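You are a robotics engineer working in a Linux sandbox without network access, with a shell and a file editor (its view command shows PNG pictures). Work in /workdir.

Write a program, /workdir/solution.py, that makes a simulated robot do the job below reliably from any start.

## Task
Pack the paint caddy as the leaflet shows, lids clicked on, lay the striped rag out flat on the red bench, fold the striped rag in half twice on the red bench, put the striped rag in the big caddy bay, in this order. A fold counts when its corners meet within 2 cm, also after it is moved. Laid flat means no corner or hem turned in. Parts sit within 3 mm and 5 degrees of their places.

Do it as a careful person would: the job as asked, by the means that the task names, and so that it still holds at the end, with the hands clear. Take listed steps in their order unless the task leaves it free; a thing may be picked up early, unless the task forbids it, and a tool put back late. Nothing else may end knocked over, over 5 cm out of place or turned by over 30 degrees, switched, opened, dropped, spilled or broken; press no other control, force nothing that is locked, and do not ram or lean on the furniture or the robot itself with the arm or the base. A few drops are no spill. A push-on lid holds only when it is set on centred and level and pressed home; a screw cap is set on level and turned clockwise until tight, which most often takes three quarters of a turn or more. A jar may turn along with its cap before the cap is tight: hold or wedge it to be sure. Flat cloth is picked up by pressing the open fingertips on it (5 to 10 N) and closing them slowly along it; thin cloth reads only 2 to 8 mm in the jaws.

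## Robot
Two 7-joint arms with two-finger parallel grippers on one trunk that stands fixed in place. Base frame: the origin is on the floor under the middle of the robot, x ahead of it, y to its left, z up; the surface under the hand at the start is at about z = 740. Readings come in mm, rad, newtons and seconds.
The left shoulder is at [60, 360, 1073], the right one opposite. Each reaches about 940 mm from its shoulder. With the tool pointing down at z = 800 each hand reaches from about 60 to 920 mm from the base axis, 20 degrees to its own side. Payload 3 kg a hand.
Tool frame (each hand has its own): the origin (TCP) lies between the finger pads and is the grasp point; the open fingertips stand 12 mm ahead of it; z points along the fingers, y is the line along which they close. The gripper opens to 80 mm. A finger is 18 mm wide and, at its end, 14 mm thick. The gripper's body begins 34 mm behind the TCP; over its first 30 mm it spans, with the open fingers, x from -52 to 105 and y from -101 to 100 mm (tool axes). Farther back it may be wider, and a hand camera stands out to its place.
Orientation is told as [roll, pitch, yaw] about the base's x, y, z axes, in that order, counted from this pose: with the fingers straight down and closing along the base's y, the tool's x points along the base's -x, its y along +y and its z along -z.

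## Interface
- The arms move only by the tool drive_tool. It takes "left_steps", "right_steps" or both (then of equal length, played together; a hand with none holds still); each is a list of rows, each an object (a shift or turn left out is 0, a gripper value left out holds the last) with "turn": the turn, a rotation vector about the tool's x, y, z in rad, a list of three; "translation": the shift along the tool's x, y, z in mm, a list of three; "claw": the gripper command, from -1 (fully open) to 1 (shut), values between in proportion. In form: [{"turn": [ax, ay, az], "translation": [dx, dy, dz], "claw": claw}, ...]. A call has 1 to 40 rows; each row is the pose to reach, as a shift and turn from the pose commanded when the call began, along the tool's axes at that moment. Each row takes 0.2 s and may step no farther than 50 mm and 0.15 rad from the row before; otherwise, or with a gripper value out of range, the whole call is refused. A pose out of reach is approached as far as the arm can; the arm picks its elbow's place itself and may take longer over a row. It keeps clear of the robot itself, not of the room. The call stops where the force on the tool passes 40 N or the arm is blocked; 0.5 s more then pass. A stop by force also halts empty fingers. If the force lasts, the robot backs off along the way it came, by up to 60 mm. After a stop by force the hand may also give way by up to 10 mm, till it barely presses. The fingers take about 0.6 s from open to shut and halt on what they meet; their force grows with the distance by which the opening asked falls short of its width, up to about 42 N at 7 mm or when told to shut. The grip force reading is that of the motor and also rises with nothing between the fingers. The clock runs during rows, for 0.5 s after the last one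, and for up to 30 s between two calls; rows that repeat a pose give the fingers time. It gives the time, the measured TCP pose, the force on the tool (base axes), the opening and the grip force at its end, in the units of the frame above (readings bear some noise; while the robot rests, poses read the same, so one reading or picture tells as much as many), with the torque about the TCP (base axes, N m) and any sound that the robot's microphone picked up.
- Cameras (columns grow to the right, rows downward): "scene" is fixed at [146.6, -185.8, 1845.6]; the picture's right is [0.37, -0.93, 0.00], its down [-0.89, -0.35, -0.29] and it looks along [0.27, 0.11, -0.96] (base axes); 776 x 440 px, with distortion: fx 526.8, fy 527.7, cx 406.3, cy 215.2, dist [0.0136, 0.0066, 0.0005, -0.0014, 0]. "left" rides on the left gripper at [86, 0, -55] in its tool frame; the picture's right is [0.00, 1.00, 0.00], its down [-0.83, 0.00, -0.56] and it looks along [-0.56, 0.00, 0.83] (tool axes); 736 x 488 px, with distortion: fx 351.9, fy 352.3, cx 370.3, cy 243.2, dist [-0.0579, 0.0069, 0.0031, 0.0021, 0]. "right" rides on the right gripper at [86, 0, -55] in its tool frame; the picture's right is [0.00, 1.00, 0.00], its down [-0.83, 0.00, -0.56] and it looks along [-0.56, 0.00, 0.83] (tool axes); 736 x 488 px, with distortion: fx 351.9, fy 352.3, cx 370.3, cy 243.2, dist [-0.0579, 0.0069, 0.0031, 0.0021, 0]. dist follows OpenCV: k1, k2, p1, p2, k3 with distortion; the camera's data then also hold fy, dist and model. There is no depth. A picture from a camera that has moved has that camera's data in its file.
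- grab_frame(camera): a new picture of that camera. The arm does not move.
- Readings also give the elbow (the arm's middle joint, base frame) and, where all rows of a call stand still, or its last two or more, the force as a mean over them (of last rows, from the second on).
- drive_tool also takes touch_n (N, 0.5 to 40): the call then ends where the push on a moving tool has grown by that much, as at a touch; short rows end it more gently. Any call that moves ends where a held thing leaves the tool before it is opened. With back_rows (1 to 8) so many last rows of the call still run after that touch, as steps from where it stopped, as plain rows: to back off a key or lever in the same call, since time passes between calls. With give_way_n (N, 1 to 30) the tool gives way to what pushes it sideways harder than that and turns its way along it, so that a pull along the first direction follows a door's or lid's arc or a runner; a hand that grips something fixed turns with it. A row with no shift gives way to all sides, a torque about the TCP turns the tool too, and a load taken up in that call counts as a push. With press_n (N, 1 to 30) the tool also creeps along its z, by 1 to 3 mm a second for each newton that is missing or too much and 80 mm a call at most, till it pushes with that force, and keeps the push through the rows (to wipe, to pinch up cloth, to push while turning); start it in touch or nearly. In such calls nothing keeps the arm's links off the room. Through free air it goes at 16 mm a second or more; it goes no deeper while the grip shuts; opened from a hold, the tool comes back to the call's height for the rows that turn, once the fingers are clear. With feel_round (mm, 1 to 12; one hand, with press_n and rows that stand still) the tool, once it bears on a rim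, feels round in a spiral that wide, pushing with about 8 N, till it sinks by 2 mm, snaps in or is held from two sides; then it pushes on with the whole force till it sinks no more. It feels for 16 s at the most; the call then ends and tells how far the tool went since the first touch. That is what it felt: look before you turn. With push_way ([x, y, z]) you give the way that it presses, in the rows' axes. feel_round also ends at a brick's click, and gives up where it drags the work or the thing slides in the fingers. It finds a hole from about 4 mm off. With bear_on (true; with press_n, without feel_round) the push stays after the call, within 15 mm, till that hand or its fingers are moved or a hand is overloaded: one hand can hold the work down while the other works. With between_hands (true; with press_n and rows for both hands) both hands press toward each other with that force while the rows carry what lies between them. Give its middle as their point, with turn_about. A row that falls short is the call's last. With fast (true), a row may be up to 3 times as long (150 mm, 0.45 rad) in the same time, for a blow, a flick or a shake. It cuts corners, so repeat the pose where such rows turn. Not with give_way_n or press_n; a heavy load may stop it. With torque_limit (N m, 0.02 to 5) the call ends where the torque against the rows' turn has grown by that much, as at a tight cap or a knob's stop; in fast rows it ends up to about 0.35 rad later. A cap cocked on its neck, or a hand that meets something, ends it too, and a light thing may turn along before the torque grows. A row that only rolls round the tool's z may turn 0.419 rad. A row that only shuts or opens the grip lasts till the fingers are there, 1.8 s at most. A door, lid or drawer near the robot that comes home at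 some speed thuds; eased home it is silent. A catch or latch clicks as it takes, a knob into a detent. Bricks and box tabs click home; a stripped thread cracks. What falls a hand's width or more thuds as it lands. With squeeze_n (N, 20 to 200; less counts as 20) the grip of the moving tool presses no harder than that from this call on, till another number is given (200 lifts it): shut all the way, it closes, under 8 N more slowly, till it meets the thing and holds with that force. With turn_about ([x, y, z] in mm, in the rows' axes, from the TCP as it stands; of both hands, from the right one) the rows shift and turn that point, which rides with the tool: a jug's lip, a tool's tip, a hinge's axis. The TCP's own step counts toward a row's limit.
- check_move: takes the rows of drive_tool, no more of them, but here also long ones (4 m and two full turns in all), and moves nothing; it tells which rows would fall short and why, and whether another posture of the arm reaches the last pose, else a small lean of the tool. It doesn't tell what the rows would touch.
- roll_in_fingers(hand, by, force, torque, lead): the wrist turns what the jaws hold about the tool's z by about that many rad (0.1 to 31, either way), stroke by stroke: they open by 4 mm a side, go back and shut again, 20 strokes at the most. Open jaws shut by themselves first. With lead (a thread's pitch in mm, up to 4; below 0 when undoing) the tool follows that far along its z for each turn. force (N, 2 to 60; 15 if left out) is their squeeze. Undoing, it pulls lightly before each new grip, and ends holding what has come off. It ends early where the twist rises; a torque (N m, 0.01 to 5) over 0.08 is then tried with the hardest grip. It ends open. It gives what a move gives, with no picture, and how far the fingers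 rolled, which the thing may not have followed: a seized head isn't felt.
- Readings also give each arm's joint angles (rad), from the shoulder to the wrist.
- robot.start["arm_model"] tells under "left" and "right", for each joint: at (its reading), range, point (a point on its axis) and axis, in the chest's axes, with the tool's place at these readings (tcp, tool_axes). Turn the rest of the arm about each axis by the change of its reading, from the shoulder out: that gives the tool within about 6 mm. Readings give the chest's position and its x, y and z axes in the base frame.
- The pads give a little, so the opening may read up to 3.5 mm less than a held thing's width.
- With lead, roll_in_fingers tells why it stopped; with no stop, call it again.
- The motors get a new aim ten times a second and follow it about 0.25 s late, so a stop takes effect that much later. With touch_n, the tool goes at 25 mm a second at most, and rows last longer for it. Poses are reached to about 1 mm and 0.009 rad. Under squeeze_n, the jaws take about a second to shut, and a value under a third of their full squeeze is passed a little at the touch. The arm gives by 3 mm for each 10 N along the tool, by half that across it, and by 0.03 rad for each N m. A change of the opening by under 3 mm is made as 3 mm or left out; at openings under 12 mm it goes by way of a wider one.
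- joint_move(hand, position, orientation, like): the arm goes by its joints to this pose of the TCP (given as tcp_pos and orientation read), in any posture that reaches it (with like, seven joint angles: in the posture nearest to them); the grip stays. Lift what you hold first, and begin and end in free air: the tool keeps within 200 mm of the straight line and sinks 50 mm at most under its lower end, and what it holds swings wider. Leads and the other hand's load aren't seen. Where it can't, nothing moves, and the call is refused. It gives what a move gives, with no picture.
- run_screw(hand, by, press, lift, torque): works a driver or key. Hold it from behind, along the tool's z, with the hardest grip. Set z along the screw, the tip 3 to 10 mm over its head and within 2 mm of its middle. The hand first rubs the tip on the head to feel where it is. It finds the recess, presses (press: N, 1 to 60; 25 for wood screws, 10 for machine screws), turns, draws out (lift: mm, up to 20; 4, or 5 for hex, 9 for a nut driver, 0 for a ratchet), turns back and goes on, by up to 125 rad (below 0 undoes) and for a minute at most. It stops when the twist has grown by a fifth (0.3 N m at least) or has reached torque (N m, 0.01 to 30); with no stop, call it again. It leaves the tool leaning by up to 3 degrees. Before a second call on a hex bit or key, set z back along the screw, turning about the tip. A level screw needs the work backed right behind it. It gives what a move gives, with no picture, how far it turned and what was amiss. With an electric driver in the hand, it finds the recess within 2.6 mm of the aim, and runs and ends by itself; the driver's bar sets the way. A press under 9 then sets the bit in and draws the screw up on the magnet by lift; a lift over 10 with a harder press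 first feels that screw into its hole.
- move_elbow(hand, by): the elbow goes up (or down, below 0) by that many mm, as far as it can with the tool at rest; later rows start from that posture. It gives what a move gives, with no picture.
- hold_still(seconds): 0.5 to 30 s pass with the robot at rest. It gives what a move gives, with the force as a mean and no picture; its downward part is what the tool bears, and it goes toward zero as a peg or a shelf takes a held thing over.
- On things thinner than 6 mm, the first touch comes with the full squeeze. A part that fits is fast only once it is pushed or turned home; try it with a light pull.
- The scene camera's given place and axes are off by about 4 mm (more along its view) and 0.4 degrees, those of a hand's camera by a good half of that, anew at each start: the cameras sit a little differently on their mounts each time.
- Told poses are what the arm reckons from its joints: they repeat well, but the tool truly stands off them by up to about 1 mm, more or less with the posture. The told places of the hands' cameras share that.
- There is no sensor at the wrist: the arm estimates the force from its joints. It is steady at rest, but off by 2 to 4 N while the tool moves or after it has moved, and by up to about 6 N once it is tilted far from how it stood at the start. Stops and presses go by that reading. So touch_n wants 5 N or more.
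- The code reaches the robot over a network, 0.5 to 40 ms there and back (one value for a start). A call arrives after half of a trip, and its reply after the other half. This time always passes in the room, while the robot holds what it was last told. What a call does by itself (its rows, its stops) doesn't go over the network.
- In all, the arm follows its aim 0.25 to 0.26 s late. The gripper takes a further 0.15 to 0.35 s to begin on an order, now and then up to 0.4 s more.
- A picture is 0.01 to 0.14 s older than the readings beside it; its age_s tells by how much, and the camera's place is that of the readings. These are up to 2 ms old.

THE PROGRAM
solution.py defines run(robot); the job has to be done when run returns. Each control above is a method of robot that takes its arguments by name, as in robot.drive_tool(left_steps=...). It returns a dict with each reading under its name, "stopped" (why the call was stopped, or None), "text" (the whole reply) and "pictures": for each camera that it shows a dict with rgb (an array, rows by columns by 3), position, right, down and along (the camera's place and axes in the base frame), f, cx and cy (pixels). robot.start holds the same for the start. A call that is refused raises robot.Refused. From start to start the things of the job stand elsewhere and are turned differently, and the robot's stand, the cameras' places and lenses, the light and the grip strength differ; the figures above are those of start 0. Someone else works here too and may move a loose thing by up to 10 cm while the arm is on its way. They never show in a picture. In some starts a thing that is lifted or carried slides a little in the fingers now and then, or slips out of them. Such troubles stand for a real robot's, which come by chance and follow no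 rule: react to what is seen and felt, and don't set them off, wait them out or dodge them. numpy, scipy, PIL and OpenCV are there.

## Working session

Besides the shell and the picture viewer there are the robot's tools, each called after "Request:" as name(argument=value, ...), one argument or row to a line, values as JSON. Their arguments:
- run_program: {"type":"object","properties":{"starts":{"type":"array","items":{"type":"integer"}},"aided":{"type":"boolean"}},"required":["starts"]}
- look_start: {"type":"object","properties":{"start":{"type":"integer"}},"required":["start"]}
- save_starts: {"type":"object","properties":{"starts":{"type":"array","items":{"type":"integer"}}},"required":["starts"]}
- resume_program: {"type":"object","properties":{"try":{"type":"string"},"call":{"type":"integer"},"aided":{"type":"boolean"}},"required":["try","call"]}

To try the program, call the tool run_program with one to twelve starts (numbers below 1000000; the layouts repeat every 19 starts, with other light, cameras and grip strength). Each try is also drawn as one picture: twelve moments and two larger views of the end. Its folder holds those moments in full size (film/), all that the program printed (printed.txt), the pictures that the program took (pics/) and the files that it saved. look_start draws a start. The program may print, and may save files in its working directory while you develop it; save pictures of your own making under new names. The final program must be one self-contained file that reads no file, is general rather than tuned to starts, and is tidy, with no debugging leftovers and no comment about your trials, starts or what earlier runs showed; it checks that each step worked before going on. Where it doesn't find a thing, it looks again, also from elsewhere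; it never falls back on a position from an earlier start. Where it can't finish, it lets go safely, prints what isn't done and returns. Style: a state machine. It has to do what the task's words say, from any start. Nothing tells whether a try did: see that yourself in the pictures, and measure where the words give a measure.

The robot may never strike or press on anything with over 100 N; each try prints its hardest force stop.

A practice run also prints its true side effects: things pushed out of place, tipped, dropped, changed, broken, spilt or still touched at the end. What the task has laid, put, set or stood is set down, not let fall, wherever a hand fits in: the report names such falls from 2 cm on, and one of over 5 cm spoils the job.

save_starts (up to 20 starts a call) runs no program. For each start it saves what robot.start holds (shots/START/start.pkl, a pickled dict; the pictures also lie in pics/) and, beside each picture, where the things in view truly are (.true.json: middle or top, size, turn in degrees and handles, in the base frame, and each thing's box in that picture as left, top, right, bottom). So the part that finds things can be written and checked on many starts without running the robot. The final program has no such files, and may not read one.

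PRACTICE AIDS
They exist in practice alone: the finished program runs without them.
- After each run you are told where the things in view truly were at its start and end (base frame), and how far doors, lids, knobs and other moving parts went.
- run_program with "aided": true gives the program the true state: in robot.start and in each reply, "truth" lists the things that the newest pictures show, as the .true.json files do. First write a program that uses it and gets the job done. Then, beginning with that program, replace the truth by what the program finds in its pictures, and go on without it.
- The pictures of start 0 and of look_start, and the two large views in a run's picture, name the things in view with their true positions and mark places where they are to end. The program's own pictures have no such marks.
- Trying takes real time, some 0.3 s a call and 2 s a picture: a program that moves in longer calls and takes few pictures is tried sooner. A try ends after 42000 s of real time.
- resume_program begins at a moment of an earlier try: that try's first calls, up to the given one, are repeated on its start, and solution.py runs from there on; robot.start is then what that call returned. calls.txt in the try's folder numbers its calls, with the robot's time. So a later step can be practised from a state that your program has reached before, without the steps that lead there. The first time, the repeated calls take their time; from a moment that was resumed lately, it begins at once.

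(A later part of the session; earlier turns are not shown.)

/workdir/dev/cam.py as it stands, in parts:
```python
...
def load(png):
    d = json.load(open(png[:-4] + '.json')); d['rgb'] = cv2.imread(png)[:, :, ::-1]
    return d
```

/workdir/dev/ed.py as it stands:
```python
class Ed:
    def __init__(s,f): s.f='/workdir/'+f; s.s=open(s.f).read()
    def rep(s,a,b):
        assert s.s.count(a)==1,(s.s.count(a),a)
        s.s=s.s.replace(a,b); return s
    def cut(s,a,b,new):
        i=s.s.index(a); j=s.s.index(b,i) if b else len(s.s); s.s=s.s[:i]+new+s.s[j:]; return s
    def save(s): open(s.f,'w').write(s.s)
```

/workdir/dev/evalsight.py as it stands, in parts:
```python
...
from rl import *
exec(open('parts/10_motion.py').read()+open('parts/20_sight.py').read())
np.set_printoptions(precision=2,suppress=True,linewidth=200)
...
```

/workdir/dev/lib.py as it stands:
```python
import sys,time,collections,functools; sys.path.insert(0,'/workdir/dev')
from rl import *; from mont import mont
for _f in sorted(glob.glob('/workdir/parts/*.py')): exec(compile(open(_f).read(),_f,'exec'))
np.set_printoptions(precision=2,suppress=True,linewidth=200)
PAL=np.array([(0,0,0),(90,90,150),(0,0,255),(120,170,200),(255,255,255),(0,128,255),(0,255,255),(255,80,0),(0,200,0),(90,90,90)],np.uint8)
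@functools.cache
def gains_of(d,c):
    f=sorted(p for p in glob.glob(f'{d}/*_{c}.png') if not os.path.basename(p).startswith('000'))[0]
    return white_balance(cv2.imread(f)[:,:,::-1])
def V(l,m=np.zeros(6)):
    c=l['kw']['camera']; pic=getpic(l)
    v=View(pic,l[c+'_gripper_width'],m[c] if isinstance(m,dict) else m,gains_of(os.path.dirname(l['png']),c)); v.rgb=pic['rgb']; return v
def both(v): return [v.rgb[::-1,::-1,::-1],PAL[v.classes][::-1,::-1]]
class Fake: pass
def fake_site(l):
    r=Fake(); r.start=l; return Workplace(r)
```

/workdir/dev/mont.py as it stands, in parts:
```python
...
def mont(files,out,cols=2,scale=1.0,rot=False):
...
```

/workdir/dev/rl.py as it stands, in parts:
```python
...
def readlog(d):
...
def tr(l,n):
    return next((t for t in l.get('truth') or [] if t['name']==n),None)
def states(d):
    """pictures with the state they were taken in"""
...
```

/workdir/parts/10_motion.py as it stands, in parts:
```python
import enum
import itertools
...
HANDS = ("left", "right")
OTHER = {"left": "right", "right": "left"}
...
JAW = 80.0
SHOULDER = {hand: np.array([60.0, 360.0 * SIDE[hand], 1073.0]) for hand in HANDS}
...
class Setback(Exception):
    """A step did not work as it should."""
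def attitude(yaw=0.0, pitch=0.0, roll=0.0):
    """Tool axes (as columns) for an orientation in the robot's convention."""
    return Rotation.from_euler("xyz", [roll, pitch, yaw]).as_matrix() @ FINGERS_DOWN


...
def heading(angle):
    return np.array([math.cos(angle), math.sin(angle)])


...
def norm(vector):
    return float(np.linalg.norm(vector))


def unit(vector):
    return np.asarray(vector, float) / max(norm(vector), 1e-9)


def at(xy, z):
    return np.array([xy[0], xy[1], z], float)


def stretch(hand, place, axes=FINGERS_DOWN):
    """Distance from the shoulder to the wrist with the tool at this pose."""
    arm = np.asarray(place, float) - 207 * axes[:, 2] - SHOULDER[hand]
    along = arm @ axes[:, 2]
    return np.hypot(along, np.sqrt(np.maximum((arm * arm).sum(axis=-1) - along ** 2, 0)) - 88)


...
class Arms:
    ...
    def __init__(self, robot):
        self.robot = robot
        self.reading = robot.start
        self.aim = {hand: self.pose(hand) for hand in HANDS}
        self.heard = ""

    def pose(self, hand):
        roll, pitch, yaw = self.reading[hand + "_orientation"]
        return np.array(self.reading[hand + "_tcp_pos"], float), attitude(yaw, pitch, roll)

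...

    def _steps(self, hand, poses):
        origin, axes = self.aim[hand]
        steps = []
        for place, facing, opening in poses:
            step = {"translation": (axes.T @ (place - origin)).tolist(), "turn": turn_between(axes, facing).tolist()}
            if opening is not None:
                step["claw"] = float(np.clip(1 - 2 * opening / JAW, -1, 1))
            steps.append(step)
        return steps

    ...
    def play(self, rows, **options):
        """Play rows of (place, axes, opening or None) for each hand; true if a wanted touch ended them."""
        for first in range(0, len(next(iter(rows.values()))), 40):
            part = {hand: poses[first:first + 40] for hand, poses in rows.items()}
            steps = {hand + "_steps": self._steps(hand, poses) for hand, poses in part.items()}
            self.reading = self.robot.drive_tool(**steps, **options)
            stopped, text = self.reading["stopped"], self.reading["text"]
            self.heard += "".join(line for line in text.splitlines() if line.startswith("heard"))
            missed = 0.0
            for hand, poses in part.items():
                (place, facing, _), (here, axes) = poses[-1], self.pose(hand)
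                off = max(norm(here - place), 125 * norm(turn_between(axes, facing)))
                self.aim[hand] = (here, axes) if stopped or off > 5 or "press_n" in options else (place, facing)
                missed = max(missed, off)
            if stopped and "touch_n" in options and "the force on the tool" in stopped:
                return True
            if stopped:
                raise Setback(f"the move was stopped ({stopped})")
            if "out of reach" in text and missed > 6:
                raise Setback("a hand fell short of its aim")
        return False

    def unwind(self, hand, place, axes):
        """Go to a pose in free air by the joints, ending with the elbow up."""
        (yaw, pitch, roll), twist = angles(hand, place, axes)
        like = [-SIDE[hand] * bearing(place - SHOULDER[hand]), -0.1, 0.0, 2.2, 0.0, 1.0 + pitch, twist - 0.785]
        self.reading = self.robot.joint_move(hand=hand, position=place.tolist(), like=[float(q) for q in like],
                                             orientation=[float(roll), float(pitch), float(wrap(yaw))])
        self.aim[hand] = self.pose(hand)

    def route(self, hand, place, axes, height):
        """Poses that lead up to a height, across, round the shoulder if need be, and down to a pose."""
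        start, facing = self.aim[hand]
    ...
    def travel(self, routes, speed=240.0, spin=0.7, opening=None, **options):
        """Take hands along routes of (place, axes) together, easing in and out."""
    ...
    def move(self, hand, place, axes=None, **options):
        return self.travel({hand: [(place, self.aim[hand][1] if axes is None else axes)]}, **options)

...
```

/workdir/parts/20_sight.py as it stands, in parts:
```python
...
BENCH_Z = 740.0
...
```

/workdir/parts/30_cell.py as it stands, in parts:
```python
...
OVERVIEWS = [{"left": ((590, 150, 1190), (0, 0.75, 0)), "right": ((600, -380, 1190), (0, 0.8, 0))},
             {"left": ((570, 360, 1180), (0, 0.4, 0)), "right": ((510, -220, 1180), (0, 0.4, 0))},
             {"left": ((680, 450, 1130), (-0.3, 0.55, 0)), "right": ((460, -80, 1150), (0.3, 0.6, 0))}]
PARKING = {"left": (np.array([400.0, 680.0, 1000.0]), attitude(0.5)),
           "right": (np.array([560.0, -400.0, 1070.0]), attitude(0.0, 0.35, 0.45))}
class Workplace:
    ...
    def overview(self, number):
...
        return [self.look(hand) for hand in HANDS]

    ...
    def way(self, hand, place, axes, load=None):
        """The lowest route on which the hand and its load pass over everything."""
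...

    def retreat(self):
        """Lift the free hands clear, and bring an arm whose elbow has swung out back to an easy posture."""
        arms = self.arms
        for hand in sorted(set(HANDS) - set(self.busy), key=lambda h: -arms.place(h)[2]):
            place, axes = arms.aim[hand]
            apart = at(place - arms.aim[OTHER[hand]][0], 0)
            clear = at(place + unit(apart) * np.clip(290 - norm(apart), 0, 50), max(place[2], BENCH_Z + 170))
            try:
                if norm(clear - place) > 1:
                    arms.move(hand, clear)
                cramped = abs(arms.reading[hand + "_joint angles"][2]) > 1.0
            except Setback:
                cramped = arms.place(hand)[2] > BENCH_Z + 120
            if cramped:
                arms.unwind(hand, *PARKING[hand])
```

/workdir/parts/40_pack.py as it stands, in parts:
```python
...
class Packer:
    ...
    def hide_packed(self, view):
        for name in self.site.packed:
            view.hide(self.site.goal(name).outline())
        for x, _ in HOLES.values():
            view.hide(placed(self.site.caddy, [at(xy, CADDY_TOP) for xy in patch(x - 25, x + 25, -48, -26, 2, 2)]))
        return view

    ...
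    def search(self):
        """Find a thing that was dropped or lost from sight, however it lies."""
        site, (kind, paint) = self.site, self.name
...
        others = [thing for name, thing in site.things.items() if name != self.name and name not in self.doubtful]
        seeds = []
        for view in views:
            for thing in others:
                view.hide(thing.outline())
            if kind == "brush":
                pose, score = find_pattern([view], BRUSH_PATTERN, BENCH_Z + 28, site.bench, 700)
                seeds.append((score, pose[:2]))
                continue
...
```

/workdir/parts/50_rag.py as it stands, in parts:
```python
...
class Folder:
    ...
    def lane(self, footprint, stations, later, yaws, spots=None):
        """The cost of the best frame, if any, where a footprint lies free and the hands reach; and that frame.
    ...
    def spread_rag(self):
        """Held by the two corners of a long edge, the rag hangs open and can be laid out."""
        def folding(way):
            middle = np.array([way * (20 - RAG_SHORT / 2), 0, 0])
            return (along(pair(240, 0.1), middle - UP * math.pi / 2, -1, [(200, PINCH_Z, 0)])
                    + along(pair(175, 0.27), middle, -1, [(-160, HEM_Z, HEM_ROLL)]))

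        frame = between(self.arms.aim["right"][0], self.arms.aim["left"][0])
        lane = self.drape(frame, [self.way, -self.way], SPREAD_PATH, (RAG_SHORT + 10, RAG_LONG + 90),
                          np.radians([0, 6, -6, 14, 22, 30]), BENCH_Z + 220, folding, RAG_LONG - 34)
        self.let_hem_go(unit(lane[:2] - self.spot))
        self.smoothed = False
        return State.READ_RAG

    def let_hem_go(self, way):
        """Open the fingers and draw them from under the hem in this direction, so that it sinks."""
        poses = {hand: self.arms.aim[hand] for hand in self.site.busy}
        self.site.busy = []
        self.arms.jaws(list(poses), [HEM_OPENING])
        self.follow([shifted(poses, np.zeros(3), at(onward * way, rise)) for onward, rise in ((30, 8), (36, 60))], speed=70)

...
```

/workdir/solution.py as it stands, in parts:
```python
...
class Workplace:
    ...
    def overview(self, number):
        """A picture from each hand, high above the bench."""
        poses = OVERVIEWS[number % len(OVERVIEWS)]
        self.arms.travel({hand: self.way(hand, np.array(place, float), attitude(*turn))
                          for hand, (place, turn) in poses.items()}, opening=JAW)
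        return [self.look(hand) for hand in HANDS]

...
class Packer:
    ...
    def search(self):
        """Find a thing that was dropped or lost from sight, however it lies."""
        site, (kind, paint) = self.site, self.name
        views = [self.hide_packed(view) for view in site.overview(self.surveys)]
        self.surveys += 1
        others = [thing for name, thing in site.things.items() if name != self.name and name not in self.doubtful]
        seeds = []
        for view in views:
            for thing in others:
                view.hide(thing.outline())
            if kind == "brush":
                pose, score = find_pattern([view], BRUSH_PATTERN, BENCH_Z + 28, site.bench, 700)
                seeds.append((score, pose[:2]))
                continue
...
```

View /workdir/view/o.png

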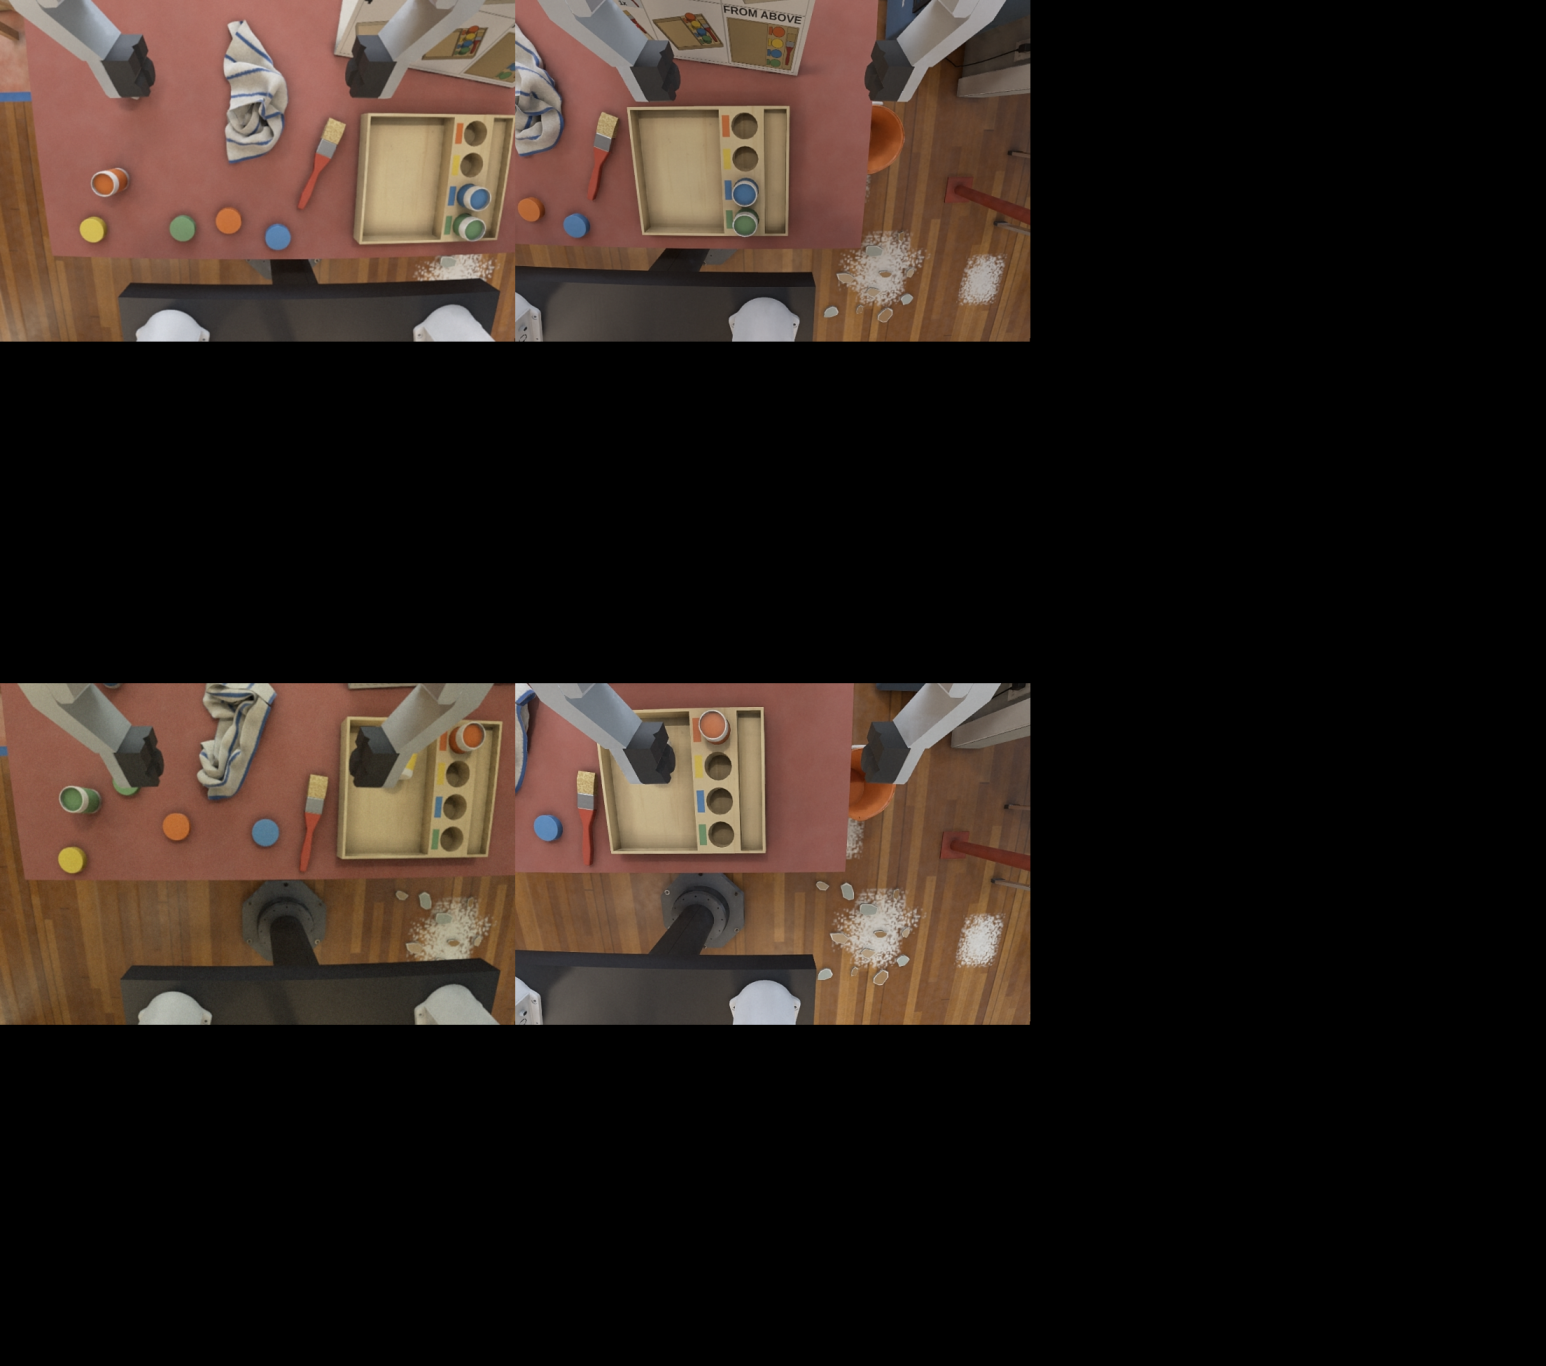

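```bash
cd /workdir/dev; python3 - <<'E'
from ed import Ed
Ed('parts/30_cell.py').rep('''        """A picture from each hand, high above the bench."""
        poses = OVERVIEWS[number % len(OVERVIEWS)]
        self.arms.travel({hand: self.way(hand, np.array(place, float), attitude(*turn))
                          for hand, (place, turn) in poses.items()}, opening=JAW)''','''        """A picture from each hand, high above the bench; each number gives other points of view."""
        rounds, index = divmod(number, len(OVERVIEWS))
        aside = 25.0 * min(rounds, 1) * heading(2.4 * rounds)
        self.arms.travel({hand: self.way(hand, place + at(aside, 0), attitude(*turn))
                          for hand, (place, turn) in OVERVIEWS[index].items()}, opening=JAW)''').save()
Ed('parts/40_pack.py').rep('''        views = [self.hide_packed(view) for view in site.overview(self.surveys)]
        self.surveys += 1
''','''        views = [self.hide_packed(view) for ahead in range(3) for view in site.overview(self.surveys + ahead)]
        self.surveys += 3
''').save()
E
cd ..; grep -n -B6 -A7 -m1 "fell short" runs/032_start89/printed.txt | cut -c1-420; echo; grep -n -B3 -A9 -m1 "fell short" runs/032_start82/printed.txt | cut -c1-520; for s in 76 84 86; do echo "-- $s"; grep -E "^==|limit at [4-9][0-9] N" runs/032_start$s/printed.txt | grep -B1 limit | cut -c1-450; done
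```

```text
358-  #305 t=420.5 r=4.3 L8 [453.7, 504.4, 854.9] o[0.584, 0.019, -1.704] F[2.8, 2.4, -0.1] w40.2 R8 [411.8, 103.4, 854.6] o[-0.584, -0.019, 1.442] F[1.1, 0.0, -3.6] w39.5  
359-  #306 pic left
360-RAG gone [[421, 79, 3], [668, 88, 1], [733, 500, 8], [446, 508, 4]] 0.94 24.0 w [40.2, 39.5] # 306
361-  #307 pic right
362-== READ_RAG  2153
363-  #308 t=424.7 r=9.6 L16 [519.4, 436.9, 940.7] o[0.4, 0.162, -1.161] F[1.2, 2.1, -1.6] w80.0 R16 [468.4, -86.5, 935.9] o[-0.188, 0.112, 0.897] F[1.6, 1.1, 0.1] w39.5  ['left hand out of reach, approached as far as the arm can: row 6 (row 6: joint 6, 7 at its end (1 is at the shoulder); short by 23.0 mm and 0.105 rad)']
364:Setback in READ_RAG: a hand fell short of its aim
365-== RECOVER  2163
366-== READ_RAG  2163
367-  #309 t=426.1 r=3.8 L15 [515.5, 443.8, 941.0] o[0.394, 0.155, -1.112] F[1.3, 1.5, -2.1] w80.0 R15 [482.8, -90.5, 940.6] o[-0.176, 0.145, 0.811] F[0.3, -2.6, -0.2] w79.5  ['left hand out of reach, approached as far as the arm can: row 2 (row 2: joint 6, 7 at its end (1 is at the shoulder); short by 16.0 mm and 0.105 rad)']
368-Setback in READ_RAG: a hand fell short of its aim
369-== RECOVER  2167
370-== READ_RAG  2167
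371-  #310 t=427.2 r=2.8 L14 [510.9, 451.4, 941.7] o[0.395, 0.148, -1.056] F[0.8, 0.9, -0.8] w80.0 R14 [498.2, -94.6, 944.7] o[-0.154, 0.182, 0.735] F[1.1, -2.2, 0.1] w79.5  ['left hand out of reach, approached as far as the arm can: row 2 (row 2: joint 6, 7 at its end (1 is at the shoulder); short by 17.0 mm and 0.105 rad)']

611-RAG gone [[4, 102, 15], [7, 107, 1], [-1, 107, 6], [-6, 105, 6]] 0.26 23.0 w [39.6, 39.8] # 499
612-  #500 pic right
613-  #501 t=731.5 r=3.9 L17 [459.3, 266.8, 822.0] o[-0.007, -0.197, -1.698] F[-2.0, 1.2, 2.1] w0.0 R17 [455.0, 113.1, 821.6] o[0.026, -0.274, 1.445] F[-0.8, 1.9, 2.7] w0.0  ['left hand out of reach, approached as far as the arm can: row 7 (row 7: joint 5, 6 at its end (1 is at the shoulder); short by 15.0 mm and 0.035 rad)']
614:Setback in FOLD_TWICE: a hand fell short of its aim
615-== RECOVER  3731
616-  #502 t=732.2 r=1.4 L4 [458.0, 270.5, 827.9] o[0.005, -0.199, -1.702] F[-1.1, 0.3, 2.0] w0.0  ['left hand out of reach, approached as far as the arm can: row 1 (row 1: joint 5, 6 at its end (1 is at the shoulder); short by 10.0 mm and 0.0 rad)']
617-  #503 t=733.5 r=2.2 R4 [454.6, 62.4, 909.3] o[0.027, -0.276, 1.444] F[1.5, 1.5, 1.4] w0.0  
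618-== READ_RAG  3734
619-  #504 t=735.5 r=4.6 L18 [437.7, 400.2, 880.4] o[0.007, -0.141, -0.995] F[1.5, -1.0, 0.5] w0.0 R18 [501.8, -10.0, 938.2] o[0.018, 0.021, 0.894] F[-1.2, -0.6, 0.5] w80.1  ['left hand out of reach, approached as far as the arm can: row 7 (row 7: joint 5, 6 at its end (1 is at the shoulder); short by 28.0 mm and 0.14 rad)']
620-Setback in READ_RAG: a hand fell short of its aim
621-== RECOVER  3739
622-  #505 t=736.1 r=1.3 L2 [436.5, 399.7, 886.3] o[0.015, -0.142, -0.996] F[0.8, -0.7, 0.7] w0.0  ['left hand out of reach, approached as far as the arm can: row 1 (row 1: joint 5, 6 at its end (1 is at the shoulder); short by 9.0 mm and 0.017 rad)']
623-  #506 t=740.7 r=8.0 L0 [399.6, 679.4, 1000.1] o[-0.002, 0.0, 0.502] F[-0.7, -0.1, 0.8] w0.0 {'hand': 'left', 'position': [400.0, 680.0, 1000.0], 'like': [-0.7551044034786732, -0.1, 0.0, 2.2, 0.0, 1.0, -0.25510440347867325], 'orientation': [0.0, 0.0, 0.5]} 
-- 76
== SET_DOWN ('lid', 'yellow') 1047
  #184 t=257.8 r=14.9 L17 [359.2, 148.8, 753.8] o[0.0, 0.197, -0.599] F[0.2, 0.0, -0.7] w57.1 {'touch_n': 6} ['stops so far: 1, the hardest at 45 N', 'stopped in row 14 (left hand): the force on the tool passed its limit at 45 N (the readings are from after the stop); the commanded pose is now the measured one']
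-- 84
== PICK ('lid', 'green') 1021
  #191 t=257.1 r=4.0 L1 [477.2, 429.5, 752.6] o[0.0, 0.002, -0.002] F[-0.1, -0.6, 2.3] w80.0 {'touch_n': 9} ['stops so far: 1, the hardest at 40 N', 'stopped in row 1 (left hand): the force on the tool passed its limit at 40 N (the readings are from after the stop); the commanded pose is now the measured one']
-- 86
== READ_RAG  2497
  #311 t=480.6 r=40.3 L14 [440.8, 339.5, 753.9] o[0.021, -0.005, -0.883] F[-0.3, -0.4, 6.9] w2.6 R14 [655.0, 61.3, 754.1] o[-0.025, 0.002, 2.258] F[0.1, 0.4, 1.3] w4.8 {'press_n': 8.0} ['stops so far: 1, the hardest at 51 N', 'stopped in row 14 (left hand): the force on the tool passed its limit at 51 N (the readings are from after the stop); the commanded pose is now the measured one']
Setback in READ_RAG: the move was stopped (stopped in row 14 (left hand): the force on the tool passed its limit at 51 N (the readings are from after the stop); the commanded pose is now the measured one)
```

```bash
cd /workdir/dev; cat > /tmp/a.py <<'E'
import sys; sys.path.insert(0,'/workdir/dev')
from lib import *
st=pickle.load(open('/workdir/shots/0/start.pkl','rb'))
m=st['arm_model']['left']; print([j['range'] for j in (m['joints'] if 'joints' in m else m)])
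for s,a,b in ((89,270,310),(82,440,506)):
    L=readlog(f'/workdir/runs/032_start{s}')
    for l in L:
        if a<=l['n']<=b and ('left_steps' in l['kw'] or l['call']=='joint_move'):
            o=l['left_orientation']; p=np.array(l['left_tcp_pos']); A=attitude(o[2],o[1],o[0])
            print(s,l['n'],p.round(),np.array(o),np.array(l['left_joint angles']),round(stretch('left',p,A)))
for s,n in ((76,184),(84,191),(86,311)):
    L=readlog(f'/workdir/runs/032_start{s}')
    for l in L:
        if n-3<=l['n']<=n and 'left_steps' in l['kw']: print(s,l['n'],l['left_tcp_pos'],l['left_contact_force'],np.array(l['left_joint angles']),np.array(l['kw']['left_steps'][-1]['translation']),len(l['kw']['left_steps']))
E
python3 /tmp/a.py | cut -c1-200
```

```text
Traceback (most recent call last):
  File "/tmp/a.py", line 4, in <module>
    m=st['arm_model']['left']; print([j['range'] for j in (m['joints'] if 'joints' in m else m)])
                                      ~^^^^^^^^^
TypeError: string indices must be integers, not 'str'
```

```bash
cd /workdir/dev; sed -i "s/^m=st.*/print(str(st['arm_model']['left'])[:900])/" /tmp/a.py; python3 /tmp/a.py | cut -c1-900
```

```text
{'at': [0.24208, 0.05393, 0.10873, 2.11639, -0.00698, 0.97162, 0.35448], 'range': [[-2.86234, 2.86234], [-1.72788, 1.72788], [-2.86234, 2.86234], [0.10472, 3.03687], [-2.86234, 2.86234], [-0.57596, 3.12414], [-3.64774, 2.07694]], 'point': [[60.0, 360.0, 0.0], [60.0, 360.0, 0.0], [76.5, 355.9, 315.5], [153.9, 327.6, 311.1], [495.1, 201.9, 162.7], [495.1, 201.9, 162.7], [577.6, 171.4, 55.7]], 'axis': [[0.0, 0.0, -1.0], [0.2397, 0.9709, 0.0], [-0.0523, 0.0129, -0.9985], [0.3434, 0.9392, -0.0058], [-0.7745, 0.2867, 0.564], [0.3471, 0.9378, -0.0001], [0.0, 0.0001, 1.0]], 'slides': [False, False, False, False, False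, False, False], 'tcp': [577.6, 171.4, -44.3], 'tool_axes': [[-1.0, 0.0001, 0.0], [0.0001, 1.0, -0.0001], [0.0, -0.0001, -1.0]]}
89 274 [ 709.  496. 1020.] [0.01 0.   1.  ] [ 0.55  0.59 -0.94  1.64  0.5   1.18  0.5 ] 596
89 277 [407. 495. 766.] [0. 0. 1.] [ 0.47  0.42 -0.61  2.66  1.07  0.27 -0.16] 302
89 280 [408. 495. 766.] [0. 0. 1.] [ 0.47  0.42 -0.61  2.66  1.07  0.27 -0.16] 303
89 281 [408. 495. 856.] [0. 0. 1.] [ 1.43  0.17 -1.71  2.79  0.43  0.41  0.32] 286
89 282 [ 611.  262. 1118.] [0.  0.5 0. ] [ 2.46 -0.63 -1.99  1.41 -0.35  1.91  0.49] 639
89 284 [ 400.  680. 1000.] [-0.   0.   0.5] [-0.75 -0.14 -0.01  2.43  0.    0.85 -0.26] 403
89 285 [594. 354. 848.] [-0.    0.   -2.11] [-0.37  0.36  0.37  2.27 -0.26  0.55 -1.92] 447
89 286 [594. 354. 780.] [-0.02  0.01 -2.11] [-0.3   0.53  0.28  2.23 -0.37  0.45 -1.83] 458
89 287 [594. 353. 758.] [-0.02  0.01 -2.11] [-0.28  0.58  0.25  2.21 -0.4   0.41 -1.81] 462
89 288 [594. 354. 753.] [-0.02  0.01 -2.11] [-0.27  0.59  0.24  2.2  -0.4   0.4  -1.8 ] 463
89 289 [588. 357. 754.] [-0.02  0.   -2.11] [-0.29  0.58  0.25  2.23 -0.4   0.39 -1.81] 457
89 292 [ 806.  462. 1041.] [ 0.01  0.   -1.71] [-0.32  0.74  0.3   1.08 -0.21  1.34 -1.76] 686
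89 296 [ 805.  458. 1040.] [ 0.01  0.   -1.71] [-0.32  0.73  0.3   1.1  -0.21  1.33 -1.76] 684
89 297 [ 807.  471. 1040.] [ 0.02  0.01 -1.71] [-0.33  0.74  0.29  1.08 -0.21  1.33 -1.77] 685
89 298 [ 806.  470. 1040.] [ 0.02  0.01 -1.71] [-0.33  0.73  0.3   1.09 -0.21  1.32 -1.77] 685
89 301 [490. 501. 794.] [ 0.58  0.02 -1.71] [-0.98  0.55  0.46  2.73 -0.29 -0.55 -2.06] 309
89 304 [490. 501. 795.] [ 0.59  0.02 -1.71] [-0.98  0.55  0.46  2.73 -0.3  -0.56 -2.06] 309
89 305 [454. 504. 855.] [ 0.58  0.02 -1.7 ] [-1.32  0.31  0.68  2.87 -0.53 -0.45 -1.88] 256
89 308 [519. 437. 941.] [ 0.4   0.16 -1.16] [-0.12  0.22  0.22  2.19  2.4  -0.57 -3.65] 316
89 309 [516. 444. 941.] [ 0.39  0.15 -1.11] [-0.13  0.23  0.21  2.19  2.42 -0.58 -3.63] 316
89 310 [511. 451. 942.] [ 0.4   0.15 -1.06] [-0.03  0.22  0.08  2.19  2.47 -0.57 -3.64] 314
82 440 [472. 139. 754.] [-0. -0.  0.] [ 0.14  0.5   0.27  2.43 -0.51  0.26  0.87] 396
82 441 [471. 139. 801.] [0. 0. 0.] [ 0.04  0.36  0.38  2.48 -0.39  0.35  0.78] 385
82 442 [ 656.  332. 1115.] [0.  0.5 0. ] [-0.23  0.54  0.39  1.19 -0.13  1.95  0.14] 674
82 444 [ 531.  269. 1027.] [ 0.   -0.25 -1.58] [-0.25 -0.17  0.36  2.38  0.39  0.93 -1.7 ] 413
82 445 [ 642.  100. 1026.] [-0.   -0.25  3.06] [-0.07  0.53  0.6   1.5  -0.2   1.43 -2.68] 625
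82 446 [642. 114. 777.] [-0.03 -0.2   3.07] [-0.01  0.85  0.46  1.67 -0.39  0.94 -2.6 ] 592
82 447 [643. 113. 756.] [-0.03 -0.2   3.07] [ 0.    0.89  0.45  1.65 -0.41  0.91 -2.6 ] 596
82 448 [642. 114. 754.] [-0.02 -0.2   3.07] [ 0.    0.89  0.45  1.66 -0.41  0.9  -2.6 ] 594
82 449 [644. 133. 754.] [-0.02 -0.2   3.06] [-0.04  0.88  0.45  1.68 -0.41  0.9  -2.63] 590
82 452 [645. 154. 791.] [-0.02 -0.21  3.06] [-0.09  0.79  0.47  1.73 -0.38  0.94 -2.66] 580
82 453 [653.  96. 860.] [-0.02 -0.2   3.05] [-0.03  0.75  0.53  1.61 -0.35  1.09 -2.62] 604
82 458 [661. 216. 775.] [ 0.49 -0.18  2.98] [-0.51  0.94  0.71  1.77 -0.13  0.83 -3.13] 574
82 461 [661. 216. 775.] [ 0.49 -0.18  2.98] [-0.51  0.94  0.71  1.77 -0.13  0.83 -3.13] 574
82 462 [664. 252. 834.] [ 0.49 -0.18  2.97] [-0.61  0.83  0.77  1.8  -0.09  0.93 -3.17] 567
82 465 [682. 227. 756.] [-0.02 -0.2   3.07] [-0.19  0.9   0.46  1.62 -0.46  0.94 -2.75] 600
82 466 [682. 227. 756.] [-0.02 -0.2   3.07] [-0.19  0.9   0.46  1.62 -0.46  0.94 -2.75] 599
82 467 [686. 271. 756.] [-0.02 -0.2   3.07] [-0.25  0.89  0.45  1.65 -0.46  0.93 -2.81] 595
82 468 [685. 271. 829.] [-0.02 -0.2   3.07] [-0.29  0.75  0.51  1.69 -0.41  1.02 -2.83] 587
82 471 [ 548.  277. 1029.] [ 0.   -0.25 -1.57] [-0.4  -0.13  0.49  2.33  0.38  0.94 -1.71] 430
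82 472 [637. 183. 987.] [0.   0.5  0.01] [-0.13  0.62  0.52  1.44 -0.12  1.62  0.4 ] 636
82 474 [620. 233. 987.] [0.   0.5  0.61] [-0.28  0.42  0.45  1.75  0.17  1.38  0.72] 578
82 476 [620. 138. 987.] [ 0.    0.5  -0.59] [-0.03  0.65  0.59  1.42 -0.37  1.69  0.01] 637
82 478 [ 699.  337. 1028.] [ 0.   -0.25 -1.57] [-0.74  0.44  0.82  1.77 -0.08  1.06 -1.5 ] 573
82 479 [ 707.  259. 1028.] [-0.01 -0.24 -1.65] [-0.61  0.5   0.83  1.7  -0.13  1.08 -1.44] 587
82 480 [693. 261. 779.] [-0.05 -0.2  -1.65] [-0.41  0.85  0.57  1.78 -0.36  0.69 -1.36] 568
82 481 [693. 261. 757.] [-0.05 -0.2  -1.65] [-0.39  0.89  0.55  1.76 -0.37  0.67 -1.36] 572
82 482 [694. 260. 754.] [-0.04 -0.19 -1.64] [-0.39  0.9   0.54  1.76 -0.38  0.66 -1.35] 571
82 483 [674. 260. 755.] [-0.05 -0.21 -1.64] [-0.42  0.86  0.56  1.85 -0.37  0.62 -1.35] 553
82 486 [653. 263. 792.] [-0.05 -0.21 -1.64] [-0.48  0.74  0.61  1.97 -0.33  0.63 -1.36] 527
82 489 [498. 269. 820.] [-0.05 -0.21 -1.63] [-0.72  0.37  0.81  2.54 -0.15  0.39 -1.44] 369
82 494 [427. 275. 775.] [ 0.46 -0.19 -1.79] [-1.38  0.96  1.03  2.66 -2.37  0.45 -0.03] 257
82 497 [427. 276. 775.] [ 0.46 -0.19 -1.79] [-1.38  0.95  1.02  2.66 -2.37  0.45 -0.04] 256
82 498 [392. 281. 836.] [ 0.11 -0.17 -1.73] [ 0.36  0.28 -0.41  2.5  -2.35 -0.42  0.65] 234
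82 501 [459. 267. 822.] [-0.01 -0.2  -1.7 ] [ 0.    0.52  0.08  2.09 -2.85 -0.57  1.27] 325
82 502 [458. 270. 828.] [ 0.01 -0.2  -1.7 ] [-0.01  0.49  0.09  2.11 -2.84 -0.57  1.25] 320
82 504 [438. 400. 880.] [ 0.01 -0.14 -0.99] [-0.14  0.27 -0.1   2.26 -2.85 -0.57  1.67] 278
82 505 [436. 400. 886.] [ 0.01 -0.14 -1.  ] [-0.13  0.25 -0.1   2.27 -2.86 -0.57  1.68] 276
82 506 [ 400.  679. 1000.] [-0.   0.   0.5] [-0.76 -0.15  0.    2.44  0.    0.85 -0.26] 401
76 182 [359.2, 148.7, 786.2] [-1.9, -0.5, 0.4] [-0.25  0.34  0.74  2.65 -0.55  0.5   0.4 ] [ -26.54 -122.56  -38.59] 8
76 184 [359.2, 148.8, 753.8] [0.2, 0.0, -0.7] [-0.13  0.45  0.59  2.61 -0.69  0.44  0.51] [-9.09 -0.09 45.09] 17
84 188 [472.1, 427.3, 780.2] [0.2, -1.3, 0.6] [ 0.46  0.38 -0.49  2.6   0.69  0.27 -0.67] [  55.87 -256.63  217.  ] 9
84 190 [476.9, 429.1, 769.6] [-0.9, -1.2, 1.4] [ 0.42  0.42 -0.44  2.56  0.73  0.26 -0.7 ] [-4.72  1.29 12.  ] 1
84 191 [477.2, 429.5, 752.6] [-0.1, -0.6, 2.3] [ 0.36  0.47 -0.37  2.54  0.79  0.23 -0.75] [ 0.  0. 17.] 1
86 308 [434.0, 333.7, 777.8] [0.4, 0.5, 0.6] [ 0.07  0.26 -0.02  2.77 -0.13  0.09 -0.71] [ 0.  0. 68.] 3
86 309 [433.6, 334.1, 755.6] [-0.2, 0.1, 2.1] [ 0.09  0.35 -0.04  2.75 -0.14  0.03 -0.7 ] [ 0.   -0.44 22.  ] 2
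86 310 [434.0, 334.2, 753.2] [-2.0, 1.3, 4.5] [ 0.09  0.36 -0.04  2.75 -0.14  0.02 -0.69] [0. 0. 0.] 3
86 311 [440.8, 339.5, 753.9] [-0.3, -0.4, 6.9] [ 0.04  0.36 -0.02  2.73 -0.14  0.03 -0.71] [0.04 7.6  0.19] 14
```

```bash
cd /workdir/dev; python3 - <<'E'
from ed import Ed
e=Ed('parts/30_cell.py')
e.cut("    def retreat(self):",None,'''    def retreat(self):
        """Lift the free hands clear, and bring an arm that is stuck or cramped back to an easy posture."""
        arms = self.arms
        for hand in sorted(set(HANDS) - set(self.busy), key=lambda h: -arms.place(h)[2]):
            for outward in (0, 40):
                place = arms.aim[hand][0]
                apart = at(place - arms.aim[OTHER[hand]][0], 0)
                clear = at(place + unit(apart) * np.clip(290 - norm(apart), 0, 50), max(place[2], BENCH_Z + 170))
                with contextlib.suppress(Setback):
                    if norm(clear - place) > 1:
                        arms.move(hand, clear + outward * unit(at(place - SHOULDER[hand], 0)))
                    break
        for hand in HANDS:
            if hand not in self.busy and arms.is_cramped(hand) and arms.place(hand)[2] > BENCH_Z + 75:
                arms.unwind(hand, *PARKING[hand])
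''').save()
e=Ed('parts/10_motion.py')
e.rep("import enum","import contextlib\nimport enum")
e.rep('''        self.heard = ""

''','''        self.heard = ""
        self.stuck = set()

''')
e.rep('''    def _steps(self''','''    def is_cramped(self, hand):
        joints = self.reading[hand + "_joint angles"]
        return hand in self.stuck or abs(joints[2]) > 1.0 or abs(joints[4]) > 1.4 or joints[5] < 0.1

    def _steps(self''')
e.rep('''                raise Setback("a hand fell short of its aim")''','''                self.stuck |= {hand for hand in part if f"{hand} hand out of reach" in text}
                raise Setback("a hand fell short of its aim")''')
e.rep('''        self.aim[hand] = self.pose(hand)

    def route''','''        self.aim[hand] = self.pose(hand)
        self.stuck.discard(hand)

    def route''')
e.save()
Ed('parts/50_rag.py').rep('''        self.let_hem_go(unit(lane[:2] - self.spot))
''','''        self.let_hem_go(unit(lane[:2] - self.spot))
        self.site.retreat()
''').save()
E
cd ..; for s in 76 77 80 82 84 87 90 93; do echo "--- $s"; awk '/== FOLD/{p=1} /== (READ|RECOVER)/{p=0} p' runs/032_start$s/printed.txt | grep -E "^(==|RAG (refound|mid|over|gone|stroked|hands))" | sed -E 's/ 0\.[0-9]+ [0-9.]+ w.*//; s/RAG //; s/\.0//g; s/, /,/g' | cut -c1-120; done
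```

```text
--- 76
== FOLD_ONCE  3186
refound [15,3,-1.2]
mid [[146,137,110],[143,-150,107],[-1,-142,1],[-3,144,5]]
over [[41,143,30],[31,-144,23],[-1,-142,1],[-4,144,4]]
hands [[25,113,38],[24,-121,33]]
gone [[1,147,13],[0,-143,18],[0,-143,1],[-4,144,1]]
stroked [[-1,147,3],[-4,-145,11],[0,-144,1],[-5,144,1]]
== FOLD_TWICE  3416
refound [12,-17,1.2]
mid [[83,113,68],[4,110,13],[2,108,1],[205,-16,1]]
over [[25,101,27],[4,111,11],[2,108,1],[169,-16,10]]
hands [[17,81,35],[21,-79,38]]
gone [[-15,102,14],[3,112,2],[3,107,1],[169,-16,9]]
stroked [[-16,103,13],[5,113,2],[2,108,1],[153,-23,20]]
== FOLD_ONCE  4574
refound [9,-2,1.6]
mid [[0,136,1],[3,-136,16],[130,-135,126],[147,119,122]]
over [[-2,136,1],[3,-136,16],[22,-128,40],[34,129,43]]
hands [[27,106,38],[26,-114,34]]
gone [[-2,140,1],[2,-140,16],[-13,-141,6],[-10,128,8]]
stroked [[-2,140,1],[-1,-154,9],[-21,-140,1],[-11,129,4]]
== FOLD_TWICE  4877
refound [8,-3,3.2]
mid [[97,99,69],[0,89,7],[14,108,1],[90,105,96]]
over [[31,101,30],[-5,88,5],[7,107,1],[12,107,50]]
hands [[19,76,39],[19,-75,37]]
gone [[18,104,24],[-6,89,2],[6,108,1],[-13,110,7]]
stroked [[1,105,18],[-6,89,2],[6,108,1],[-12,110,8]]
--- 77
== FOLD_ONCE  1992
refound [5,11,1.2]
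mid [[4,137,3],[0,-145,15],[145,-134,116],[158,129,104]]
over [[5,137,3],[-5,-147,14],[27,-133,31],[41,131,25]]
hands [[25,105,35],[24,-120,33]]
gone [[4,137,2],[-5,-150,11],[-14,-136,9],[7,136,22]]
stroked [[4,137,1],[-6,-153,4],[-17,-139,5],[0,138,14]]
== FOLD_TWICE  2255
refound [10,2,3.6]
mid [[91,98,67],[0,95,3],[13,104,5],[100,97,78]]
over [[30,106,26],[-10,95,1],[3,104,2],[33,106,39]]
hands [[20,84,39],[19,-80,38]]
gone [[8,107,28],[-10,95,1],[-3,102,1],[-6,112,18]]
stroked [[0,109,18],[-10,94,1],[-4,102,1],[-9,113,11]]
== FOLD_ONCE  3774
refound [11,12,0.4]
mid [[1,140,1],[0,-142,10],[151,-146,111],[155,129,112]]
over [[-4,140,2],[0,-142,9],[32,-141,29],[38,135,38]]
hands [[24,112,38],[26,-117,36]]
gone [[-5,142,1],[0,-145,2],[-3,-143,10],[0,140,14]]
stroked [[-6,144,1],[1,-146,1],[-4,-146,2],[-2,142,3]]
== FOLD_TWICE  4074
refound [11,-2,-0.8]
mid [[78,103,64],[-1,107,1],[1,113,2],[78,101,69]]
over [[24,102,22],[-2,107,2],[-1,112,4],[22,99,28]]
hands [[15,81,36],[17,-78,34]]
gone [[-2,101,20],[-2,107,1],[-1,112,2],[-5,101,18]]
stroked [[-10,102,15],[-2,107,1],[-1,112,2],[-14,100,16]]
--- 80
== FOLD_ONCE  2997
refound [6,5,0.4]
mid [[142,-136,119],[151,130,112],[-2,142,1],[4,-134,19]]
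over [[26,-136,36],[38,129,33],[-2,142,1],[4,-134,19]]
hands [[25,107,39],[25,-117,35]]
gone [[8,-142,33],[11,136,19],[-2,142,1],[3,-139,17]]
stroked [[-2,-148,16],[1,136,13],[-2,142,1],[2,-151,7]]
== FOLD_TWICE  3256
refound [5,-4,1.6]
mid [[6,111,17],[88,93,97],[102,104,67],[5,109,8]]
over [[6,112,14],[12,94,50],[37,105,28],[4,108,8]]
hands [[20,83,38],[18,-82,35]]
gone [[4,114,3],[-14,105,3],[1,106,24],[2,109,2]]
stroked [[5,113,2],[-14,106,1],[-7,107,14],[3,108,1]]
--- 82
== FOLD_ONCE  2221
refound [-1,16,2.4]
mid [[147,-141,121],[166,124,108],[5,140,10],[2,-152,1]]
over [[25,-141,35],[39,124,31],[4,140,10],[-2,-152,1]]
hands [[25,105,35],[25,-115,34]]
gone [[17,-133,32],[52,131,11],[4,142,8],[-2,-152,1]]
stroked [[-27,-140,29],[45,119,9],[4,135,6],[-47,-158,1]]
== FOLD_ONCE  3311
refound [2,8,1.2]
mid [[4,147,1],[2,-150,2],[156,-151,114],[153,127,111]]
over [[4,147,1],[2,-150,1],[43,-150,39],[36,128,30]]
hands [[25,105,35],[25,-116,34]]
gone [[3,147,1],[2,-150,1],[4,-150,17],[7,131,21]]
stroked [[2,147,1],[2,-150,1],[1,-155,8],[-1,133,14]]
== FOLD_TWICE  3561
refound [-1,2,-3.2]
mid [[88,101,75],[6,106,1],[0,106,9],[87,104,83]]
over [[21,100,32],[6,107,1],[0,107,9],[18,103,38]]
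hands [[17,81,35],[18,-82,36]]
gone [[4,102,15],[7,107,1],[-1,107,6],[-6,105,6]]
--- 84
== FOLD_ONCE  2391
refound [22,14,0.8]
mid [[161,-156,120],[160,107,109],[3,132,9],[3,-154,14]]
over [[37,-140,38],[40,123,32],[-2,132,9],[3,-155,14]]
hands [[25,105,38],[25,-113,36]]
gone [[16,-141,20],[9,126,20],[-2,133,8],[3,-155,14]]
stroked [[-2,-140,16],[5,127,13],[0,135,6],[4,-154,14]]
== FOLD_TWICE  2659
refound [7,10,0]
mid [[20,100,15],[94,89,89],[86,94,82],[10,96,14]]
over [[18,103,13],[21,100,46],[18,104,37],[9,95,13]]
hands [[18,83,37],[18,-82,38]]
gone [[17,104,8],[-8,103,9],[12,105,10],[3,96,6]]
stroked [[14,103,4],[-12,101,2],[6,103,4],[2,95,1]]
--- 87
== FOLD_ONCE  2729
refound [10,19,0.4]
mid [[160,-151,103],[154,124,104],[1,140,10],[3,-152,3]]
over [[39,-147,24],[31,128,22],[1,140,11],[3,-152,3]]
hands [[23,109,35],[23,-118,35]]
gone [[3,-153,18],[23,125,23],[1,141,7],[3,-152,3]]
stroked [[-4,-154,8],[5,131,20],[0,142,5],[3,-152,2]]
== FOLD_TWICE  3015
refound [6,-7,-0.8]
mid [[0,115,8],[81,107,78],[85,112,77],[2,109,2]]
over [[0,115,9],[17,99,31],[19,104,34],[3,109,2]]
hands [[18,83,36],[22,-82,38]]
gone [[0,116,5],[-5,101,9],[4,105,18],[3,109,1]]
stroked [[0,116,4],[-5,102,3],[-2,104,10],[2,109,1]]
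--- 90
== FOLD_ONCE  2512
refound [14,15,0]
mid [[153,-128,115],[160,117,107],[1,136,9],[-1,-139,18]]
over [[30,-124,34],[39,124,30],[0,136,9],[1,-140,19]]
hands [[25,101,34],[23,-112,35]]
gone [[-2,-131,15],[3,128,20],[0,136,8],[0,-142,18]]
stroked [[-5,-136,3],[-3,130,14],[0,137,6],[-1,-145,16]]
== FOLD_TWICE  2811
refound [6,3,2.8]
mid [[24,100,4],[95,91,95],[92,96,79],[14,96,18]]
over [[24,100,3],[16,99,51],[20,103,36],[13,96,17]]
hands [[19,82,37],[18,-81,34]]
gone [[24,99,2],[-4,107,14],[11,107,11],[7,97,12]]
stroked [[26,99,2],[-5,106,4],[9,107,4],[2,96,4]]
--- 93
== FOLD_ONCE  2235
refound [12,11,0]
mid [[0,136,1],[4,-153,1],[148,-158,109],[144,126,117]]
over [[-2,136,1],[4,-153,1],[31,-151,26],[26,133,40]]
hands [[26,112,39],[24,-121,34]]
gone [[-2,136,1],[3,-153,1],[-3,-149,13],[10,138,14]]
stroked [[-3,136,1],[4,-154,1],[-7,-149,8],[2,142,7]]
== FOLD_TWICE  2540
refound [13,17,-1.6]
mid [[78,87,72],[-5,91,1],[2,101,8],[79,67,102]]
over [[23,102,31],[-15,91,1],[-8,102,8],[8,84,57]]
hands [[15,77,34],[17,-82,34]]
gone [[0,113,14],[-15,91,1],[-8,103,3],[-24,104,6]]
stroked [[0,112,14],[-15,90,1],[-8,102,3],[-24,104,6]]
```

```bash
cd /workdir/dev; cat > v_stow.py <<'E'
from lib import *
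run=sys.argv[1]; ims=[]
for s in sys.argv[2:]:
    S=states(f'/workdir/runs/{run}_start{s}')
    for st,l in S:
        if st.startswith(('STOW','CHECK_BAY')):
            t=tr(l,'striped rag'); c=np.array(t['own_corners']); 
            print(s,st[:5],l['n'],'fresh' if 'striped rag' in l['fresh'] else '     ','y',(c[:,1]-c[:,1].mean()).round(),'x',(c[:,0]-c[:,0].mean()).round(),'z',c[:,2]-740,'len',round(c[:,1].mean()-l['right_tcp_pos'][1]),'w',l['right_gripper_width'])
            ims.append(l['png'])
mont(ims,'/workdir/view/o.png',4,0.6,True)
E
python3 v_stow.py 032 76 77 80 82 84 90
```

```text
76 STOW_ 577 fresh y [-4.  1. -8. 10.] x [  3. -14.   6.   6.] z [18.  2.  1.  8.] len 380 w 80.1
76 STOW_ 583 fresh y [-4.  2. -8. 10.] x [  2. -14.   6.   6.] z [18.  1.  1.  7.] len 113 w 5.0
76 STOW_ 585 fresh y [-24.  10.   4.  10.] x [  5. -14.   5.   4.] z [29.  7.  9. 16.] len 118 w 3.1
76 CHECK 590 fresh y [-23.  10.   4.   9.] x [  6. -14.   5.   4.] z [28.  7.  9. 16.] len 63 w 79.5
77 STOW_ 507 fresh y [ 2. -4. -5.  6.] x [-4.  3.  7. -6.] z [14.  1.  2. 16.] len 385 w 80.0
77 STOW_ 513 fresh y [ 2. -4. -4.  7.] x [-4.  2.  6. -6.] z [15.  1.  2. 16.] len 126 w 5.6
77 STOW_ 515 fresh y [-8.  4.  4.  0.] x [-2.  3.  5. -6.] z [24.  7.  9. 25.] len 116 w 3.2
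77 CHECK 520 fresh y [-8.  4.  4.  0.] x [-2.  3.  5. -5.] z [23.  7.  9. 25.] len 63 w 80.0
80 STOW_ 405 fresh y [-8. 10.  3. -6.] x [ 4. -4. -2.  0.] z [ 2.  1. 14.  1.] len 383 w 79.9
80 STOW_ 411 fresh y [-8. 10.  4. -6.] x [ 5. -3. -2.  1.] z [ 2.  1. 14.  1.] len 122 w 7.7
80 STOW_ 413 fresh y [-1.  9. -7. -2.] x [ 5. -4. -3.  3.] z [11. 14. 21.  9.] len 129 w 6.6
80 CHECK 418 fresh y [-1.  9. -6. -2.] x [ 6. -4. -4.  2.] z [11. 14. 21.  9.] len 73 w 80.1
82 STOW_ 529 fresh y [-5. -5.  3.  7.] x [-2.  2.  2. -0.] z [15.  1.  5.  6.] len 380 w 80.1
82 STOW_ 535 fresh y [-3. -6.  3.  7.] x [-2.  2.  2. -1.] z [14.  1.  3.  3.] len 120 w 3.3
82 STOW_ 537 fresh y [-9.  0.  2.  6.] x [-0.  2.  1. -2.] z [21.  7. 12. 13.] len 131 w 3.3
82 CHECK 542 fresh y [-9.  0.  2.  6.] x [ 0.  2.  0. -2.] z [20.  7. 11. 12.] len 78 w 79.9
84 STOW_ 421 fresh y [-10.  14.  -4.   2.] x [ 4. -1.  4. -7.] z [6. 6. 7. 4.] len 398 w 79.8
84 STOW_ 427 fresh y [-10.  14.  -5.   2.] x [ 4. -1.  4. -6.] z [5. 6. 7. 3.] len 126 w 4.2
84 STOW_ 429 fresh y [ -2.   8. -10.   4.] x [ 3. -1.  2. -4.] z [13. 19. 15. 15.] len 120 w 3.8
84 CHECK 434 fresh y [ -2.   8. -10.   4.] x [ 2. -0.  2. -4.] z [13. 19. 15. 15.] len 71 w 80.0
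90 STOW_ 383 fresh y [-18.  14.  -0.   6.] x [-2.  3.  4. -6.] z [2. 4. 5. 5.] len 379 w 79.8
90 STOW_ 389 fresh y [-18.  14.  -1.   6.] x [-3.  4.  5. -6.] z [2. 3. 3. 3.] len 114 w 3.9
90 STOW_ 391 fresh y [ -4.   8. -10.   6.] x [-2.  0.  5. -4.] z [ 9. 31. 24. 18.] len 120 w 3.6
90 CHECK 396 fresh y [-4.  7. -9.  7.] x [-2.  0.  5. -4.] z [10. 30. 24. 17.] len 67 w 79.8
```

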